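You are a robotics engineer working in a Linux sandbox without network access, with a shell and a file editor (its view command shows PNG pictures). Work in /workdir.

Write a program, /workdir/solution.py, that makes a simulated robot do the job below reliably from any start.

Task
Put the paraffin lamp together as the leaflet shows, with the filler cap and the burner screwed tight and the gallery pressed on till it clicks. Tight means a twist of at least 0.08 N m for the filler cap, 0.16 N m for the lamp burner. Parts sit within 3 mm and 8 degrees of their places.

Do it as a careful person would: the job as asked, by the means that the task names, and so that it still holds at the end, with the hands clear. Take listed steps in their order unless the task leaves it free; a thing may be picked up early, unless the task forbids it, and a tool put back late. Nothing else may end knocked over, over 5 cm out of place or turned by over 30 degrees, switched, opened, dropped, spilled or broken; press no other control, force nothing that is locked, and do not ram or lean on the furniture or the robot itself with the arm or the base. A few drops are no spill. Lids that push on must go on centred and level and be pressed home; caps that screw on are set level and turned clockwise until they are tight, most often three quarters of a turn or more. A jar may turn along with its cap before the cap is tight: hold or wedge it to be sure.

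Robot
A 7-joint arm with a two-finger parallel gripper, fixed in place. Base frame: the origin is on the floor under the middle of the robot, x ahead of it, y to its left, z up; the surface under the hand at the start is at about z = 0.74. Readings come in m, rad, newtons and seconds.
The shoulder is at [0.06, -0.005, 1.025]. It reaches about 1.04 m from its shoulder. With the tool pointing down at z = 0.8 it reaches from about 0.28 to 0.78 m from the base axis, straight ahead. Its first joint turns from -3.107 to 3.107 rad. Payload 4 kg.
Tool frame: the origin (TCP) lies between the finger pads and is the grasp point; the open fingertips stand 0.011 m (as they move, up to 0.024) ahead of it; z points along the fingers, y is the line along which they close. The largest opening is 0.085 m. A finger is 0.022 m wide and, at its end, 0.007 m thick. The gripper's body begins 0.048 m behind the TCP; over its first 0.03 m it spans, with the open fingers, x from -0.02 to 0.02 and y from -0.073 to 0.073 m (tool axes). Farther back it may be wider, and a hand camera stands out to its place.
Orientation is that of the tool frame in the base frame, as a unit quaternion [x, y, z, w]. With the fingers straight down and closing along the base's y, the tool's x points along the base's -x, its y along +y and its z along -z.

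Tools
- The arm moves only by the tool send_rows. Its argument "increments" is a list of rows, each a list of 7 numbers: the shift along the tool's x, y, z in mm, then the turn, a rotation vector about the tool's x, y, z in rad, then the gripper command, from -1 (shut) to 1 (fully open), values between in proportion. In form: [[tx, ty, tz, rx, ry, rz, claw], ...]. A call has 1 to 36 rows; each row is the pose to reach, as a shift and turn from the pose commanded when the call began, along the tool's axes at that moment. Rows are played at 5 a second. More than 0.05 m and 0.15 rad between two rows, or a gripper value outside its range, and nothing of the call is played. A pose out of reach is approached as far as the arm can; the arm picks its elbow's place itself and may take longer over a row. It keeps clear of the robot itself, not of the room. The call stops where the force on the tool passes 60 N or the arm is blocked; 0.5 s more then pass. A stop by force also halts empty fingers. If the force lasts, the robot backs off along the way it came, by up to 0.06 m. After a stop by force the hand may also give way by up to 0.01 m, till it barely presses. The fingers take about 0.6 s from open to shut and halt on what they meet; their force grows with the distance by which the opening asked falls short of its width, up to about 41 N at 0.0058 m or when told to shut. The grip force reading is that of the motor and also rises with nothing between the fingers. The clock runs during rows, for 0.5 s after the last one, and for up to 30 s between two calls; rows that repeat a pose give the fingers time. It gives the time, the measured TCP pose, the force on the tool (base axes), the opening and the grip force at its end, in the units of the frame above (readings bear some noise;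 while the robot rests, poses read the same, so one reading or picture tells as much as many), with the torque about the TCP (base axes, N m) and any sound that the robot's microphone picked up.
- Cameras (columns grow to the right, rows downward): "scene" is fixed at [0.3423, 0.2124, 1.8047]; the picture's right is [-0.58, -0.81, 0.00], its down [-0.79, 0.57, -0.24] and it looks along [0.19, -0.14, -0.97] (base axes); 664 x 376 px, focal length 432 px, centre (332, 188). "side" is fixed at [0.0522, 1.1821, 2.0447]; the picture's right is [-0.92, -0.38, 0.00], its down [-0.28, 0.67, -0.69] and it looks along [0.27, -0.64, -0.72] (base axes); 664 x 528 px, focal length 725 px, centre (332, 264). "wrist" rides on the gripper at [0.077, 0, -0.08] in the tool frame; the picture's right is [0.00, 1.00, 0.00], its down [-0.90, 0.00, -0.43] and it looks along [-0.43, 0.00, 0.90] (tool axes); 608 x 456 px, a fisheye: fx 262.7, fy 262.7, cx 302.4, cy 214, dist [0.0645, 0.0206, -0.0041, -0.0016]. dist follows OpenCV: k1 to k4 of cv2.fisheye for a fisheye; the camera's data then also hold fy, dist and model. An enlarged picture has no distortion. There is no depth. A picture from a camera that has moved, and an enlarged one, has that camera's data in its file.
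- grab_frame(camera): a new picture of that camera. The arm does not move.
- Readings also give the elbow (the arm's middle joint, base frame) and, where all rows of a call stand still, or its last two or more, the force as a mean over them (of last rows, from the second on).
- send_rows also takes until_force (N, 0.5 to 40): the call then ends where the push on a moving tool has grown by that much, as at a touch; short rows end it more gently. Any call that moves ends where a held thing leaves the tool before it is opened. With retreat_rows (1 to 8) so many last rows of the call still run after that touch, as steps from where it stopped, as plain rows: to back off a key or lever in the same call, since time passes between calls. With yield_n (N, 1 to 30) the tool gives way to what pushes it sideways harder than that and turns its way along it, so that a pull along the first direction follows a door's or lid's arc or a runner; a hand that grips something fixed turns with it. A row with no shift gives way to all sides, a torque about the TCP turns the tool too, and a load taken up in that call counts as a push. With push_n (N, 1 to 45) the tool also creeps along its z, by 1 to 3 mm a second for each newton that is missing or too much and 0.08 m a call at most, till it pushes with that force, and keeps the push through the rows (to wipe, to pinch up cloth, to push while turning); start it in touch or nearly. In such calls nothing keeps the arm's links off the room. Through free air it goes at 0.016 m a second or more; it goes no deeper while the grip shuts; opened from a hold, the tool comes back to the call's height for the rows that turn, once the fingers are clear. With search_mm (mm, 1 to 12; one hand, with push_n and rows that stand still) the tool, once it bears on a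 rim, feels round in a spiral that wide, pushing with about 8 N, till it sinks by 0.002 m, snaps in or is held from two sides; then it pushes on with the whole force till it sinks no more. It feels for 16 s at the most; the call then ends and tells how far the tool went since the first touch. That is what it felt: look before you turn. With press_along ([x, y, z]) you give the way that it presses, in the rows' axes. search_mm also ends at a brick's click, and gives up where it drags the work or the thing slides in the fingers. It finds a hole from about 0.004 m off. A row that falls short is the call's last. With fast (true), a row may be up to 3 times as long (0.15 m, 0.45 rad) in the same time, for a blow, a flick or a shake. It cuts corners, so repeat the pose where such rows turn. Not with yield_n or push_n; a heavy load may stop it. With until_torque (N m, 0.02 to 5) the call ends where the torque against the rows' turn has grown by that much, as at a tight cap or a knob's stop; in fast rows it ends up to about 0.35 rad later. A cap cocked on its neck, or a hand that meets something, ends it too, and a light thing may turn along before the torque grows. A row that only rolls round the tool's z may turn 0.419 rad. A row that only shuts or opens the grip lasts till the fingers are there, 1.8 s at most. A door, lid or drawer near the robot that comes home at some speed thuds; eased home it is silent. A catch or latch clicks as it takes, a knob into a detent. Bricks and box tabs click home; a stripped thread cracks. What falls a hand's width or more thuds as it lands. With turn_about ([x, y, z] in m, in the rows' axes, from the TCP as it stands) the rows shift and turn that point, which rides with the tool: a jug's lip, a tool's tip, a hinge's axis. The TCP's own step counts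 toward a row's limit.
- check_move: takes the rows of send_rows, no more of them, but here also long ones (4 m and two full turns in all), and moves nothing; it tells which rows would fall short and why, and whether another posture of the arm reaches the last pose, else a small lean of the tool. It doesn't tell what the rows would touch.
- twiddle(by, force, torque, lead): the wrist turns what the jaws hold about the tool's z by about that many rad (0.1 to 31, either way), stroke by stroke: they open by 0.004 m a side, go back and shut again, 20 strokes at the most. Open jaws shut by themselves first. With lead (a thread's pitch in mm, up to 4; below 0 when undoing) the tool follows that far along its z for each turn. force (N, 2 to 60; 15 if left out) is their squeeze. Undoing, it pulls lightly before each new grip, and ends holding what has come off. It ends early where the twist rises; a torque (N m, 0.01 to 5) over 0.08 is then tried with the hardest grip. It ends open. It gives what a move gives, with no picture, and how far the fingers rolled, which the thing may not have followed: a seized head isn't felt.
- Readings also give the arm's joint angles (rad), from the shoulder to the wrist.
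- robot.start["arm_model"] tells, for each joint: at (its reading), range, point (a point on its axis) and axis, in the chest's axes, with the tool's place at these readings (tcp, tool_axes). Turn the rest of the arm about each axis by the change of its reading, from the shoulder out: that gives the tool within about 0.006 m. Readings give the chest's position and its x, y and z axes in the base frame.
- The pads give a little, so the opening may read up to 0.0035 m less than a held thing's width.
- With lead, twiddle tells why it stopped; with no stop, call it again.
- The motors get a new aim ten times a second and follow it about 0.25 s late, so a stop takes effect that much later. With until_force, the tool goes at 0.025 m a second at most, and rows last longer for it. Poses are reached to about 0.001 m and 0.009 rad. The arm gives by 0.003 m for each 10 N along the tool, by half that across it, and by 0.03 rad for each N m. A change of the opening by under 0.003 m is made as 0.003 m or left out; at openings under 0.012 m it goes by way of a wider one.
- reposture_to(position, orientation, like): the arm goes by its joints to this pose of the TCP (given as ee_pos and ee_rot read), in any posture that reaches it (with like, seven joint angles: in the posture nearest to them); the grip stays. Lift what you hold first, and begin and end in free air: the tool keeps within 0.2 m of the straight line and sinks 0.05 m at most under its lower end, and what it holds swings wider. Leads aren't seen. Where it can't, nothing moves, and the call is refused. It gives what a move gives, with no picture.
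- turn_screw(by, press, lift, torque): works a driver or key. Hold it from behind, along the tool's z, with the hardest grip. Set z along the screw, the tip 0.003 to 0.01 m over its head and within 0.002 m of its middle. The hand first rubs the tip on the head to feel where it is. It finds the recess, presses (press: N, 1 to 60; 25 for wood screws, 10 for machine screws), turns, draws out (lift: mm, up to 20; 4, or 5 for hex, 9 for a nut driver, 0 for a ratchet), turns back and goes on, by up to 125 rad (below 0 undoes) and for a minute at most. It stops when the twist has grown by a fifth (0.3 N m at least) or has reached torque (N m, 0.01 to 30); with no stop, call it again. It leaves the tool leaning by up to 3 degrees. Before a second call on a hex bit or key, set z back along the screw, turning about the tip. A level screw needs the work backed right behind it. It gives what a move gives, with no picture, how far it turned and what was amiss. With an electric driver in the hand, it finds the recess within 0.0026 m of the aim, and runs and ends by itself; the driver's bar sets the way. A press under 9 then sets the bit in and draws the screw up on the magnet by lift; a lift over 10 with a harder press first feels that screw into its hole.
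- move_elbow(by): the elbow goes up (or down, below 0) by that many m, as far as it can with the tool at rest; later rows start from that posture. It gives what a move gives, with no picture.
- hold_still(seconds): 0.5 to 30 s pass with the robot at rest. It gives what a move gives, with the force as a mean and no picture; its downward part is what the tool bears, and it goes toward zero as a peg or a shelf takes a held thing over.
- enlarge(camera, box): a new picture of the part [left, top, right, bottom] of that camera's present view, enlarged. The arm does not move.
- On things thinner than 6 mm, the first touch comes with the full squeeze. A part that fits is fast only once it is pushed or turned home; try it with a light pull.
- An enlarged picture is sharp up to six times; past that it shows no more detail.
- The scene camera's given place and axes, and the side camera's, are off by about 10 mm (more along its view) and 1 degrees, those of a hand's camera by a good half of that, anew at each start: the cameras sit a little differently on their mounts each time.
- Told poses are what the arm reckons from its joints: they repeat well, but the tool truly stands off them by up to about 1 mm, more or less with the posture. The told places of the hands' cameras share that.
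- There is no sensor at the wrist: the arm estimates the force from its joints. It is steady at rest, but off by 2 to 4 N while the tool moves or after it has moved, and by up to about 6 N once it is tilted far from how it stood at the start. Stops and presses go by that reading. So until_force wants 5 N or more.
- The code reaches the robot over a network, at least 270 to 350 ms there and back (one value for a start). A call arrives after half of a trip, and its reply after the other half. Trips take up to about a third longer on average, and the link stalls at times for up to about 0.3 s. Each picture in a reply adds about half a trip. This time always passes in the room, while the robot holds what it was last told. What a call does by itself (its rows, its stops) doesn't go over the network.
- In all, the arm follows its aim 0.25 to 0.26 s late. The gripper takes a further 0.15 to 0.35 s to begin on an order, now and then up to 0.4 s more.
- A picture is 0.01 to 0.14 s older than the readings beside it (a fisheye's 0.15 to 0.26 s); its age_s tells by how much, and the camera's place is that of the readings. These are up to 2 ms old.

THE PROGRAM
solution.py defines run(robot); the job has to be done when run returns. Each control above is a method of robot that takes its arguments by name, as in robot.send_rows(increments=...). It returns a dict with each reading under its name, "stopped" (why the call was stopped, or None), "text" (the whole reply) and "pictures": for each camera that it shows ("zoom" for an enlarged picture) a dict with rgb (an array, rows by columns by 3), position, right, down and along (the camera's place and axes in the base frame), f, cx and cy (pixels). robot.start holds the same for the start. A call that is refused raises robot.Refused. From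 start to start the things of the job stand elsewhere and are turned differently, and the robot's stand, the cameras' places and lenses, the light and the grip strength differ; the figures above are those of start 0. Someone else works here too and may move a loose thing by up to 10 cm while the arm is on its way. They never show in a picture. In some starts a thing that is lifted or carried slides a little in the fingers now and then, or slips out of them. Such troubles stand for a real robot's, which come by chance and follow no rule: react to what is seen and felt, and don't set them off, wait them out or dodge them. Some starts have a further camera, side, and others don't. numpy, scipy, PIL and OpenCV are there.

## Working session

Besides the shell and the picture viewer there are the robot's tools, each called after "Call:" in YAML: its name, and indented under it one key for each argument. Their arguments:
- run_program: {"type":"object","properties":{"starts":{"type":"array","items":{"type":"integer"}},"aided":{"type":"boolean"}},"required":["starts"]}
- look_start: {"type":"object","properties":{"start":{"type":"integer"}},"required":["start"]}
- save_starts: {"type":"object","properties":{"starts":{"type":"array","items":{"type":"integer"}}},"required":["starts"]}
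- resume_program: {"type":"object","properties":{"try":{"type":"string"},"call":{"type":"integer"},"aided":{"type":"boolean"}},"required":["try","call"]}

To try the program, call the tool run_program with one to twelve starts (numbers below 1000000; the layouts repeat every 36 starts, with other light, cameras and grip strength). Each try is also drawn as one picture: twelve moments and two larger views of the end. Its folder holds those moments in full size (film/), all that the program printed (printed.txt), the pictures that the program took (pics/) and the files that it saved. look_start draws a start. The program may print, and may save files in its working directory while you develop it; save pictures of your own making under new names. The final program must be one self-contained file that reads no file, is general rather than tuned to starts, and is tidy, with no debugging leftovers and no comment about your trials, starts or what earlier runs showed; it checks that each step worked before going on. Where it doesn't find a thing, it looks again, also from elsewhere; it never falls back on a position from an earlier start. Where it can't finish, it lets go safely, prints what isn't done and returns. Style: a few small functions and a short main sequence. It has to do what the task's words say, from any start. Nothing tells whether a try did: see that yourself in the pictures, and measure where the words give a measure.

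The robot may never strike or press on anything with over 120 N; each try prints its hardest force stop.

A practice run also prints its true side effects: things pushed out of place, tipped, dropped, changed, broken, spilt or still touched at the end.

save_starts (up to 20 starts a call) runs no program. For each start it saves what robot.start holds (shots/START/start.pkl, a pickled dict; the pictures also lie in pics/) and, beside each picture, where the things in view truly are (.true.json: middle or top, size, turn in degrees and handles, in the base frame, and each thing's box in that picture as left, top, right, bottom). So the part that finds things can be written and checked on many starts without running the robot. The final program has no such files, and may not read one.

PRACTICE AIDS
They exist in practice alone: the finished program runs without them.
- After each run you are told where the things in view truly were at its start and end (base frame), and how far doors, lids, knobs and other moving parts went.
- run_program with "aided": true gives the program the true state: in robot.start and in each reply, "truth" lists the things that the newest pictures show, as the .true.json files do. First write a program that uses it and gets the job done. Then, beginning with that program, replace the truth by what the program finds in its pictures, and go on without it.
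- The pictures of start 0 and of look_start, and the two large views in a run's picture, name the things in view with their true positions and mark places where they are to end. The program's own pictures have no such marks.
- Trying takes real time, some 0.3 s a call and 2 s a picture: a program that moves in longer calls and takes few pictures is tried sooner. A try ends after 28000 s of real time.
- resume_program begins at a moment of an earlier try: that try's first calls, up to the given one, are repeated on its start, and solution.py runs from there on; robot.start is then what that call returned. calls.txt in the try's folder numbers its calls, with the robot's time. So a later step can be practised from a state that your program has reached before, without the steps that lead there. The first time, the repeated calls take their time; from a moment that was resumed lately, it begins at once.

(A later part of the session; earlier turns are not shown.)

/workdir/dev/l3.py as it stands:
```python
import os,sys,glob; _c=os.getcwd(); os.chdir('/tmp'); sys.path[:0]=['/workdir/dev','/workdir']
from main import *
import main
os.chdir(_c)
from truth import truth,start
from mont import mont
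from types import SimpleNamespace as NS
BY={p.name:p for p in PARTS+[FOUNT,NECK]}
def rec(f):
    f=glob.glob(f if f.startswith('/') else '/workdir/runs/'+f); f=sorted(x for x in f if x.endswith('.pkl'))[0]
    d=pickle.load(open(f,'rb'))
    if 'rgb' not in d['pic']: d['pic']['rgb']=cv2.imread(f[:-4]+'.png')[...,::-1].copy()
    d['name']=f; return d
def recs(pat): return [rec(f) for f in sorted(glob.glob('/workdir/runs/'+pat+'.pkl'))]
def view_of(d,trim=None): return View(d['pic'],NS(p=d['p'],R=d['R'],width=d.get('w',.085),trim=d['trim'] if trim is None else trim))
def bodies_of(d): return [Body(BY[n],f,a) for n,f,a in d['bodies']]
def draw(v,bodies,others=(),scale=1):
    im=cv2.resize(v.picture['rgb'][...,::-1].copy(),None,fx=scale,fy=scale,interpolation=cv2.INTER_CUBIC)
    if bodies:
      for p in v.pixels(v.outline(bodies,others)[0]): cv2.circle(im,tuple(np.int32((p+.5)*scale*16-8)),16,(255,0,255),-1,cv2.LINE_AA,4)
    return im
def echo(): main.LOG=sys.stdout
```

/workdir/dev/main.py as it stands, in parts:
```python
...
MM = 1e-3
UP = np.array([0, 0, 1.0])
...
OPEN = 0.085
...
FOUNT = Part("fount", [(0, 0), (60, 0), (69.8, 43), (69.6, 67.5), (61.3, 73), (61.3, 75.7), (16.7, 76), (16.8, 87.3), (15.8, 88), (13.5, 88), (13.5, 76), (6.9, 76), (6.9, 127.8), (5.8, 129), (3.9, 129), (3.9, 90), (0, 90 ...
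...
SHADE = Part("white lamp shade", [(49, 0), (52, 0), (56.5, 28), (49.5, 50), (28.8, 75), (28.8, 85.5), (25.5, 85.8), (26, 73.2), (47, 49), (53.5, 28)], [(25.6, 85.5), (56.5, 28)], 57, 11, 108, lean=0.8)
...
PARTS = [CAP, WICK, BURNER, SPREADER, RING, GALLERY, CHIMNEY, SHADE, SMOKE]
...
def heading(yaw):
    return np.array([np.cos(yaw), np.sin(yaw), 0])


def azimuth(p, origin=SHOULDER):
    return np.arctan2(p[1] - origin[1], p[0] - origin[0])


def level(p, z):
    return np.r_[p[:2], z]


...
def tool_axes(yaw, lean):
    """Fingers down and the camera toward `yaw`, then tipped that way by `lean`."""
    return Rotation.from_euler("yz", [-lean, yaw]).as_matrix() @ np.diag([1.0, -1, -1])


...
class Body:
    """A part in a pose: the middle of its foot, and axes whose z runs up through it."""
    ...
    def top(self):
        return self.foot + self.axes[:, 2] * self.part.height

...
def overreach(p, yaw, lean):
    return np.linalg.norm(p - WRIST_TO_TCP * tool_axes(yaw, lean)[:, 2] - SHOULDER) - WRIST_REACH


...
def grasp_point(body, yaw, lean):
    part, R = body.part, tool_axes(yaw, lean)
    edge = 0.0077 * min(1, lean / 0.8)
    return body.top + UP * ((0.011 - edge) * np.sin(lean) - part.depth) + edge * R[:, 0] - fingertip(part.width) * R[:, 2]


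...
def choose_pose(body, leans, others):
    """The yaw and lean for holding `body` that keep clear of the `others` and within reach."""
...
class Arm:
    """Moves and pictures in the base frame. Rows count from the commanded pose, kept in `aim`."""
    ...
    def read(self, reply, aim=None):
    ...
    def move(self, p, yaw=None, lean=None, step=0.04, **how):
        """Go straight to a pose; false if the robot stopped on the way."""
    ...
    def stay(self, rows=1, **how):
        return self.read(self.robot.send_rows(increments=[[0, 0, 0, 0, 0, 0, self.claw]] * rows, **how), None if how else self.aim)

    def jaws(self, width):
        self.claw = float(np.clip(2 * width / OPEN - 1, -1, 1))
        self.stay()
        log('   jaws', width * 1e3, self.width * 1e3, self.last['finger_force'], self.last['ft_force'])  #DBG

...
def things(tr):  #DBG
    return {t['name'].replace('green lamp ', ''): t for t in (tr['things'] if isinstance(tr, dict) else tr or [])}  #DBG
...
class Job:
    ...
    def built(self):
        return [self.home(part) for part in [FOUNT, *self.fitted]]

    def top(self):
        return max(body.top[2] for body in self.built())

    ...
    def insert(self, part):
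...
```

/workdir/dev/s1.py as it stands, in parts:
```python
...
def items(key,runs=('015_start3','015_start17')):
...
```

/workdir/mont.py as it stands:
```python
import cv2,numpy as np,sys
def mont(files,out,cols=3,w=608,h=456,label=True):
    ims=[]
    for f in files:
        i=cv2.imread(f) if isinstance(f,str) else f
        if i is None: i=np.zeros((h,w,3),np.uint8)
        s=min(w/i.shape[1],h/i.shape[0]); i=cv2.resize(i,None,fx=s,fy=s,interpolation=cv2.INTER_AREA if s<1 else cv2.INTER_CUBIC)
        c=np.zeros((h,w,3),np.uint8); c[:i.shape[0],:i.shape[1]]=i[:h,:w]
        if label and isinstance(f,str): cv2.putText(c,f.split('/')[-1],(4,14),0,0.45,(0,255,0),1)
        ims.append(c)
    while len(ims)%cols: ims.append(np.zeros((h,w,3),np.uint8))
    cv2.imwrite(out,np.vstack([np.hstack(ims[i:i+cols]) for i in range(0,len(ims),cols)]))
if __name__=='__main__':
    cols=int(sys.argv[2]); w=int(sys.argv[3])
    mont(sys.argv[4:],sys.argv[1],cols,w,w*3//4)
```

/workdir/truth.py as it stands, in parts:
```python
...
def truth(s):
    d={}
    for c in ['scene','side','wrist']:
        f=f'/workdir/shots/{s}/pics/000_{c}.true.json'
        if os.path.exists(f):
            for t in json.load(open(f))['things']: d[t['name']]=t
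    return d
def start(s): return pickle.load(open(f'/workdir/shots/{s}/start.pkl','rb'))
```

Call:
resume_program:
  try: "016_start1"
  call: 185

```text
start 1: the program ran to its end; ended at 507 s after 20 calls; force stops 0; side effects: none; picture: runs/022_start1/film.png
truly, at the start (base frame, m): green lamp fount middle [0.619, -0.121, 0.804], turned -99.0 degrees; wick sleeve middle [0.52, 0.08, 0.771], turned -90.0 degrees; flame spreader middle [0.6, 0.075, 0.765], turned -90.0 degrees; shade ring middle [0.553, -0.305, 0.749], turned -93.0 degrees; glass chimney middle [0.526, -0.439, 0.809], turned -46.0 degrees; white lamp shade middle [0.664, -0.405, 0.787], turned -93.0 degrees; smoke cap middle [0.68, 0.08, 0.759], turned -90.0 degrees; filler cap middle [0.537, 0.23, 0.751], turned -122.0 degrees; lamp burner middle [0.6, 0.195, 0.769], turned -90.0 degrees; chimney gallery middle [0.68, 0.195, 0.754], turned 0.0 degrees; blue lamp tray middle [0.6, 0.135, 0.752], turned -90.0 degrees
truly, at the end (base frame, m): green lamp fount middle [0.619, -0.121, 0.804], turned -100.0 degrees; wick sleeve middle [0.619, -0.121, 0.843], turned -114.0 degrees; flame spreader middle [0.6, 0.075, 0.765], turned -90.0 degrees; shade ring middle [0.553, -0.305, 0.749], turned -93.0 degrees; glass chimney middle [0.526, -0.439, 0.809], turned -46.0 degrees; white lamp shade middle [0.664, -0.405, 0.787], turned -93.0 degrees; smoke cap middle [0.68, 0.08, 0.759], turned -90.0 degrees; filler cap middle [0.58, -0.149, 0.825], turned -139.0 degrees; lamp burner middle [0.618, -0.126, 0.842], turned 71.0 degrees; chimney gallery middle [0.68, 0.195, 0.754], turned 0.0 degrees; lamp leaflet middle [0.864, -0.108, 0.873], turned -87.0 degrees;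 red lamp tray middle [0.609, -0.356, 0.745], turned -93.0 degrees; blue lamp tray middle [0.6, 0.135, 0.752], turned -90.0 degrees
clock: 477.8
ee_pos: [0.6195, -0.1204, 0.8735]
ee_rot: [0.926, -0.379, 0.002, 0.001]
ft_force: [-0.8, -2.6, 2.0]
mean force: [-0.5, -2.35, 2.33]
moment: [0.38, -0.11, 0.08]
grip_width: 0.0444
finger_force: 0.0
joint angles: [-0.108, 0.77, 0.201, 1.286, -0.154, 1.098, -0.454]
elbow: [0.351, -0.0371, 1.3259]
chest position: [0.0, -0.0001, 1.0248]
chest axes: [[1.0, 0.0, 0.0], [0.0, 1.0, 0.0], [0.0, 0.0, 1.0]]
fingers rolled: 1.466
strokes: 3
stopped: the twist at the wrist rose to the torque asked for
w 0.0288 [0.36, -0.1, 0.09] 25.5
-0.002:-0.16 -0.010:-0.24 -0.025:-0.27 -0.036:-0.31 -0.051:-0.28 -0.059:-0.29 -0.075:-0.28 -0.085:-0.28 -0.096:-0.28 -0.106:-0.28 -0.123:-0.2 -0.136:-0.29 -0.147:-0.31 -0.157:-0.31 -0.172:-0.31 -0.182:-0.25
free [0.1, 0.19, -0.04]
```

```bash
cd /workdir && cat > dev/exp_tw.py <<'EOF'

def sweep(robot, arm, d, n):
    arm.jaws(0)
    print('rest', arm.stay(3)['moment'][2], end=' | ')
    R0 = arm.R
    out = []
    for k in range(n):
        r = robot.send_rows(increments=[[0, 0, 0, 0, 0, d, -1]] * 3)
        a = Rotation.from_matrix(R0.T @ Rotation.from_quat(r['ee_rot']).as_matrix()).as_rotvec()[2]
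        out.append(f"{a:.3f}:{r['moment'][2]}" + ('HEARD' if 'heard' in r['text'] else ''))
    print(' '.join(out))
    arm.read(r); arm.jaws(0.036)
    print('free', arm.stay(3)['moment'][2])

def run(robot):
    arm = Arm(robot)
    yaw = arm.yaw
    for tq in (0.2, 0.2):
        arm.move(arm.p, yaw + 0.7, 0)
        r = arm.read(robot.twiddle(by=0.7, force=20, torque=tq, lead=2.5)); arm.claw = 2 * arm.width / OPEN - 1
        print(tq, r['fingers rolled'], r['stopped'], 'heard' in r['text'])
        sweep(robot, arm, -0.02, 10)
    sweep(robot, arm, 0.03, 20)
EOF
sed '/^def run(robot):/,$d' dev/main.py > solution.py && cat dev/exp_tw.py >> solution.py
```

```text
(no output)
```

Call:
resume_program:
  try: "016_start1"
  call: 103

```text
start 1: the program ran to its end; ended at 378 s after 56 calls; force stops 0; side effects: none; picture: runs/023_start1/film.png
truly, at the start (base frame, m): green lamp fount middle [0.619, -0.121, 0.804], turned -99.0 degrees; wick sleeve middle [0.52, 0.08, 0.771], turned -90.0 degrees; flame spreader middle [0.6, 0.075, 0.765], turned -90.0 degrees; shade ring middle [0.553, -0.305, 0.749], turned -93.0 degrees; glass chimney middle [0.526, -0.439, 0.809], turned -46.0 degrees; white lamp shade middle [0.664, -0.405, 0.787], turned -93.0 degrees; smoke cap middle [0.68, 0.08, 0.759], turned -90.0 degrees; filler cap middle [0.537, 0.23, 0.751], turned -122.0 degrees; lamp burner middle [0.6, 0.195, 0.769], turned -90.0 degrees; chimney gallery middle [0.68, 0.195, 0.754], turned 0.0 degrees; blue lamp tray middle [0.6, 0.135, 0.752], turned -90.0 degrees
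truly, at the end (base frame, m): green lamp fount middle [0.619, -0.122, 0.804], turned -100.0 degrees; wick sleeve middle [0.52, 0.08, 0.771], turned -90.0 degrees; flame spreader middle [0.6, 0.075, 0.765], turned -90.0 degrees; shade ring middle [0.553, -0.305, 0.749], turned -93.0 degrees; glass chimney middle [0.526, -0.439, 0.809], turned -46.0 degrees; white lamp shade middle [0.664, -0.405, 0.787], turned -93.0 degrees; smoke cap middle [0.68, 0.08, 0.759], turned -90.0 degrees; filler cap middle [0.58, -0.149, 0.824], turned -142.0 degrees; lamp burner middle [0.6, 0.195, 0.769], turned -90.0 degrees; chimney gallery middle [0.68, 0.195, 0.754], turned 0.0 degrees; red lamp tray middle [0.609, -0.356, 0.745], turned -93.0 degrees; lamp leaflet middle [0.864, -0.108, 0.873], turned -87.0 degrees; blue lamp tray middle [0.6, 0.135, 0.752], turned -90.0 degrees
0.2 0.244 the twist at the wrist rose to the torque asked for False
rest -0.05 | -0.012:-0.16 -0.034:-0.08 -0.052:-0.14 -0.075:-0.19 -0.093:-0.23 -0.117:-0.22 -0.132:-0.23 -0.156:-0.2 -0.174:-0.19 -0.193:-0.13
free -0.05
0.2 0.244 the twist at the wrist rose to the torque asked for False
rest 0.01 | -0.014:-0.1 -0.036:-0.12 -0.055:-0.17 -0.079:-0.12 -0.093:-0.15 -0.119:-0.14 -0.136:-0.15 -0.158:-0.24 -0.175:-0.23 -0.193:-0.22
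free -0.11
rest -0.11 | 0.029:0.05 0.057:0.02 0.094:0.02 0.120:0.02 0.147:0.08 0.181:0.16 0.207:0.13 0.239:0.14 0.268:0.23 0.296:0.2 0.326:0.16 0.358:0.21 0.386:0.19 0.412:0.24 0.446:0.27 0.476:0.16 0.506:0.2 0.534:0.16 0.570:0.12 0.598:0.11
free -0.03
```

```bash
cd /workdir && cat > dev/exp_tw.py <<'EOF'

def fy(robot):
    t = things(robot.grab_frame(camera='scene').get('truth'))
    return t['fount']['yaw'], t['lamp burner']['yaw']

def run(robot):
    arm = Arm(robot)
    yaw = arm.yaw
    print(fy(robot))
    arm.move(arm.p, yaw + 1.2, 0)
    r = arm.read(robot.twiddle(by=2.0, force=20, torque=0.5, lead=2.5)); arm.claw = 2 * arm.width / OPEN - 1
    print(r['fingers rolled'], r['stopped'], 'heard' in r['text'], fy(robot))
    arm.move(arm.p, yaw + 1.2, 0)
    arm.jaws(0)
    for tq in (0.22, 0.3):
        y0 = arm.yaw
        r = arm.read(robot.send_rows(increments=[[0, 0, 0, 0, 0, 0.03 * max(0, k - 4), -1] for k in range(18)], push_n=9, until_torque=tq))
        print(tq, arm.yaw - y0, r['stopped'], r['moment'], r['ft_force'], arm.p, fy(robot))
EOF
sed '/^def run(robot):/,$d' dev/main.py > solution.py && cat dev/exp_tw.py >> solution.py
```

```text
(no output)
```

Call:
resume_program:
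  try: "016_start1"
  call: 185
  aided: true

```text
start 1: the program ran to its end; ended at 504 s after 10 calls; force stops 0; side effects: lamp burner is still touched; picture: runs/024_start1/film.png
truly, at the start (base frame, m): green lamp fount middle [0.619, -0.121, 0.804], turned -99.0 degrees; wick sleeve middle [0.52, 0.08, 0.771], turned -90.0 degrees; flame spreader middle [0.6, 0.075, 0.765], turned -90.0 degrees; shade ring middle [0.553, -0.305, 0.749], turned -93.0 degrees; glass chimney middle [0.526, -0.439, 0.809], turned -46.0 degrees; white lamp shade middle [0.664, -0.405, 0.787], turned -93.0 degrees; smoke cap middle [0.68, 0.08, 0.759], turned -90.0 degrees; filler cap middle [0.537, 0.23, 0.751], turned -122.0 degrees; lamp burner middle [0.6, 0.195, 0.769], turned -90.0 degrees; chimney gallery middle [0.68, 0.195, 0.754], turned 0.0 degrees; blue lamp tray middle [0.6, 0.135, 0.752], turned -90.0 degrees
truly, at the end (base frame, m): green lamp fount middle [0.619, -0.121, 0.804], turned 179.0 degrees; wick sleeve middle [0.619, -0.121, 0.843], turned 165.0 degrees; flame spreader middle [0.6, 0.075, 0.765], turned -90.0 degrees; shade ring middle [0.553, -0.305, 0.749], turned -93.0 degrees; glass chimney middle [0.526, -0.439, 0.809], turned -46.0 degrees; white lamp shade middle [0.664, -0.405, 0.787], turned -93.0 degrees; smoke cap middle [0.68, 0.08, 0.759], turned -90.0 degrees; filler cap middle [0.586, -0.086, 0.825], turned 139.0 degrees; lamp burner middle [0.614, -0.119, 0.842], turned -24.0 degrees; chimney gallery middle [0.68, 0.195, 0.754], turned 0.0 degrees; lamp leaflet middle [0.864, -0.108, 0.873], turned -87.0 degrees; red lamp tray middle [0.609, -0.356, 0.745], turned -93.0 degrees; blue lamp tray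 middle [0.6, 0.135, 0.752], turned -90.0 degrees
(-100.0, 61.0)
2.007 None False (179.0, -24.0)
0.22 -0.05097698548277685 stopped in row 9: the torque grew by the amount asked; the commanded pose is now the measured one [0.34, -0.24, -0.13] [-0.6, -1.9, 0.9] [ 0.62 -0.12  0.87] (179.0, -24.0)
0.3 -0.02235349190408442 stopped in row 8: the torque grew by the amount asked; the commanded pose is now the measured one [0.17, -0.15, -0.05] [0.5, -1.7, 1.1] [ 0.62 -0.12  0.87] (179.0, -24.0)
```

```bash
cd /workdir && cat truth.py | head -30; ls shots | tr '\n' ' '; cat > /tmp/c.py <<'EOF'
import sys; sys.path.insert(0,'/workdir/dev')
from l3 import *
rows=[]
for s in range(36):
    st=start(s); t=truth(s)
    if s==0: print(t['lamp leaflet'] if 'lamp leaflet' in t else list(t))
    f=[v for k,v in t.items() if 'fount' in k][0]
    rows.append(np.r_[st['chest position'],st['ee_pos'],f['foot_top_z'][0]])
rows=np.array(rows); print(rows.min(0).round(3)*1000,rows.max(0).round(3)*1000)
EOF
python3 /tmp/c.py
```

```text
import json,os,pickle
def truth(s):
    d={}
    for c in ['scene','side','wrist']:
        f=f'/workdir/shots/{s}/pics/000_{c}.true.json'
        if os.path.exists(f):
            for t in json.load(open(f))['things']: d[t['name']]=t
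    return d
def start(s): return pickle.load(open(f'/workdir/shots/{s}/start.pkl','rb'))
0 1 10 11 12 13 14 15 16 17 18 19 2 20 21 22 23 24 25 26 27 28 29 3 30 31 32 33 34 35 36 37 38 39 4 5 6 7 8 9 ['green lamp fount', 'wick sleeve', 'flame spreader', 'shade ring', 'glass chimney', 'white lamp shade', 'smoke cap', 'filler cap', 'lamp burner', 'chimney gallery', 'red lamp tray']
[  -0.   -0. 1025.  314. -388. 1018.  740.] [   0.    0. 1025.  538.  335. 1127.  740.]
```

```bash
cd /workdir && cat > /tmp/c.py <<'EOF'
import sys; sys.path.insert(0,'/workdir/dev')
from l3 import *
for s in range(36):
    t=truth(s)
    f=t['green lamp fount']; L=t.get('lamp leaflet')
    if s==1: print(L)
    if not L: print(s,'no leaflet'); continue
    c=np.array(L['centre']); a=np.radians(L['yaw']); sz=np.array(L['size']); ax=np.array([[np.cos(a),np.sin(a)],[-np.sin(a),np.cos(a)]])
    def d(p): return np.linalg.norm(np.maximum(0,abs((p[...,:2]-c[:2])@ax.T)-sz[:2]/2),axis=-1)
    F=np.array(f['centre']); out=[]
    for P in PARTS:
        if P.name not in t: continue
        p=np.array(t[P.name]['centre']); g=F-(0 if P is SHADE else P.radius+.04)*heading(azimuth(F))
        out.append((round((d(np.linspace(p,g,50)).min()-P.radius)*1e3),P.name))
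    print(s,'AB'[int(c[0]<F[0])],c[:2],min(out),'lamp',round(d(F)*1e3),end=' | ' if s%2==0 else '\n')
EOF
python3 /tmp/c.py
```

```text
0 no leaflet
None
1 no leaflet
2 no leaflet
3 B [0.39 0.1 ] (-9, 'shade ring') lamp 143
4 no leaflet
5 no leaflet
6 no leaflet
7 B [0.37 0.05] (-14, 'shade ring') lamp 139
8 B [0.39 0.09] (-34, 'shade ring') lamp 118 | 9 no leaflet
10 B [0.38 0.09] (-22, 'shade ring') lamp 131 | 11 no leaflet
12 B [ 0.39 -0.04] (46, 'shade ring') lamp 200 | 13 no leaflet
14 B [0.37 0.11] (-17, 'shade ring') lamp 135 | 15 B [ 0.38 -0.04] (-17, 'shade ring') lamp 137
16 no leaflet
17 no leaflet
18 A [ 0.92 -0.03] (61, 'smoke cap') lamp 152 | 19 no leaflet
20 no leaflet
21 no leaflet
22 B [ 0.38 -0.05] (-5, 'shade ring') lamp 148 | 23 no leaflet
24 B [ 0.38 -0.01] (-19, 'shade ring') lamp 134 | 25 B [ 0.39 -0.07] (52, 'chimney gallery') lamp 205
26 no leaflet
27 no leaflet
28 no leaflet
29 no leaflet
30 B [0.39 0.03] (56, 'shade ring') lamp 209 | 31 no leaflet
32 no leaflet
33 B [ 0.39 -0.04] (-3, 'shade ring') lamp 150
34 B [ 0.41 -0.09] (-46, 'shade ring') lamp 107 | 35 B [ 0.39 -0.09] (47, 'shade ring') lamp 200
```

```bash
cd /workdir && python3 - <<'EOF'
from truth import *
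for s in (34,8,3,18): print({k:v for k,v in truth(s)['lamp leaflet'].items()}, truth(s)['green lamp fount']['centre'])
import cv2,os
print(os.listdir('shots/34/pics'),os.listdir('shots/8/pics'))
EOF
python3 mont.py v/g.png 2 640 shots/34/pics/000_scene.png $(ls shots/34/pics/000_side.png shots/8/pics/000_side.png shots/10/pics/000_side.png 2>/dev/null | head -1)
```

```text
{'name': 'lamp leaflet', 'centre': [0.405, -0.092, 0.873], 'size': [0.42, 0.193, 0.265], 'yaw': 90.0, 'tilt': 0, 'foot_top_z': [0.74, 1.005], 'box': [78, 85, 579, 187]} [0.609, -0.027, 0.804]
{'name': 'lamp leaflet', 'centre': [0.393, 0.085, 0.873], 'size': [0.42, 0.193, 0.265], 'yaw': 90.0, 'tilt': 0, 'foot_top_z': [0.74, 1.005], 'box': [-25, -27, 611, 176]} [0.608, 0.075, 0.804]
{'name': 'lamp leaflet', 'centre': [0.392, 0.099, 0.873], 'size': [0.42, 0.193, 0.265], 'yaw': 95.0, 'tilt': 0, 'foot_top_z': [0.74, 1.005], 'box': [-21, 105, 308, 228]} [0.63, 0.129, 0.804]
{'name': 'lamp leaflet', 'centre': [0.915, -0.027, 0.873], 'size': [0.42, 0.193, 0.265], 'yaw': -88.0, 'tilt': 0, 'foot_top_z': [0.74, 1.005], 'box': [194, 293, 439, 431]} [0.668, -0.071, 0.804]
['000_wrist.true.json', '000_scene.png', '000_side.true.json', '000_wrist.json', '000_scene.json', '000_scene.true.json', '000_wrist.png', '000_side.json', '000_side.png'] ['000_wrist.true.json', '000_scene.png', '000_side.true.json', '000_wrist.json', '000_scene.json', '000_scene.true.json', '000_wrist.png', '000_side.json', '000_side.png']
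```

View /workdir/v/g.png

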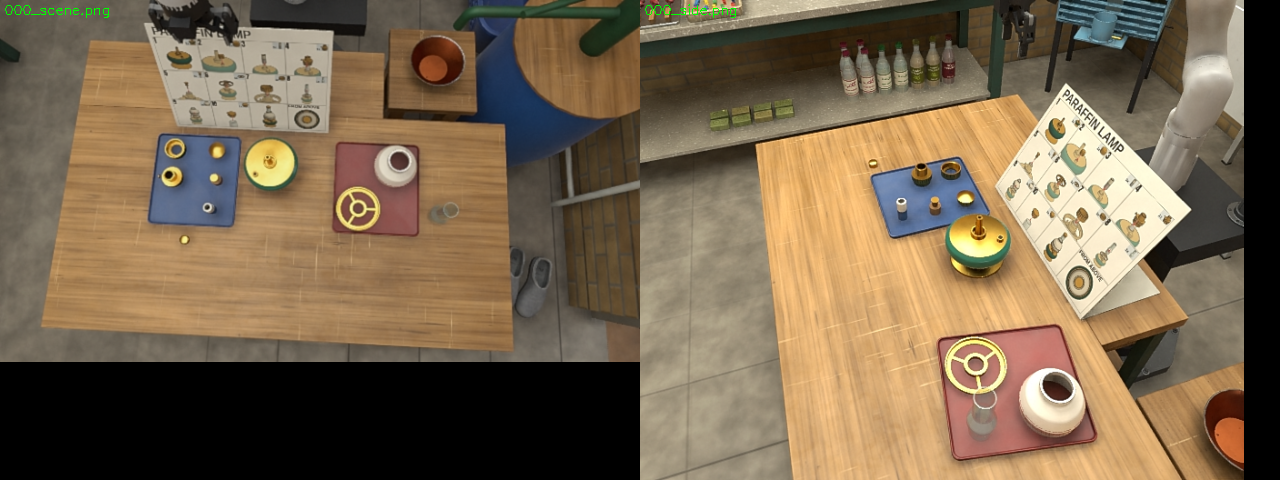

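```bash
cd /workdir && cat > /tmp/c.py <<'EOF'
import sys; sys.path.insert(0,'/workdir/dev')
from l3 import *
for s in range(36):
    t=truth(s)
    f=t['green lamp fount']; L=t.get('lamp leaflet')
    if not L or L['centre'][0]>.6: continue
    c=np.array(L['centre']); a=np.radians(L['yaw']); u=heading(a); n=heading(a-np.pi/2)
    pts=np.array([level(c,.74)+u*i+n*(.0965-.193*k)+UP*.265*k for i in np.linspace(-.21,.21,43) for k in np.linspace(0,1,30)])
    B={P:Body(P,level(np.array(t[P.name]['centre']),t[P.name]['foot_top_z'][0])) for P in PARTS if P.name in t}
    F=Body(FOUNT,level(np.array(f['centre']),.74)); out=[]; built=[F]
    for P in PARTS:
        if P not in B: continue
        body=B.pop(P); top=max(b.top[2] for b in built)
        above=Body(P,level(F.foot,top+.015))
        leans=[l for l in np.arange(P.lean,1.15,.1) if overreach(grasp_point(above,azimuth(above.foot),l),azimuth(above.foot),l)<.01]
        yaw,lean=choose_pose(body,leans,built+list(B.values()))
        p=grasp_point(body,yaw,lean); R=tool_axes(yaw,lean)
        balls=np.array([(0,55,-40,20),(0,-55,-40,20),(0,0,-110,45),(0,0,-170,50),(0,0,-240,50),(0,0,-310,55),(82,0,-92,24),(55,0,-150,45),(-48,0,-120,24)])*MM
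        g=(np.linalg.norm((p+balls[:,:3]@R.T)[:,None]-pts,axis=2).min(1)-balls[:,3])
        out.append((round(g.min()*1e3),P.name[-7:],int(g.argmin()),round(yaw-azimuth(p),1),round(lean,1)))
        built.append(Body(P,F.foot+UP*P.seat))
    print(s,*[str(o).replace('np.float64','') for o in sorted(out)[:2]])
EOF
python3 /tmp/c.py
```

```text
3 (76, 'oke cap', 0, (0.0), (0.0)) (77, 'p shade', 5, (0.0), (0.8))
7 (82, 'oke cap', 0, (0.0), (0.0)) (100, 'p shade', 5, (0.0), (0.8))
8 (89, 'p shade', 5, (0.0), (0.8)) (93, 'oke cap', 8, (0.0), (0.0))
10 (96, 'oke cap', 0, (0.0), (0.0)) (99, 'p shade', 5, (0.0), (0.8))
12 (49, 'p shade', 5, (0.0), (0.8)) (70, 'oke cap', 0, (0.0), (0.1))
14 (97, 'p shade', 5, (0.0), (0.8)) (102, 'oke cap', 0, (0.0), (0.0))
15 (56, 'p shade', 5, (0.0), (0.8)) (83, 'oke cap', 0, (0.0), (0.0))
22 (59, 'oke cap', 0, (0.0), (0.0)) (75, 'p shade', 5, (0.0), (0.8))
24 (70, 'p shade', 5, (0.0), (0.8)) (75, 'oke cap', 0, (0.0), (0.0))
25 (68, 'p shade', 5, (0.0), (0.8)) (70, 'oke cap', 0, (0.0), (0.1))
30 (70, 'p shade', 5, (0.0), (0.8)) (78, 'oke cap', 0, (0.0), (0.1))
33 (40, 'p shade', 5, (0.0), (0.8)) (93, 'oke cap', 0, (0.0), (0.0))
34 (64, 'p shade', 5, (0.0), (0.8)) (66, 'gallery', 0, (0.0), (0.0))
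35 (51, 'p shade', 5, (0.0), (0.8)) (87, 'oke cap', 0, (0.0), (0.1))
```

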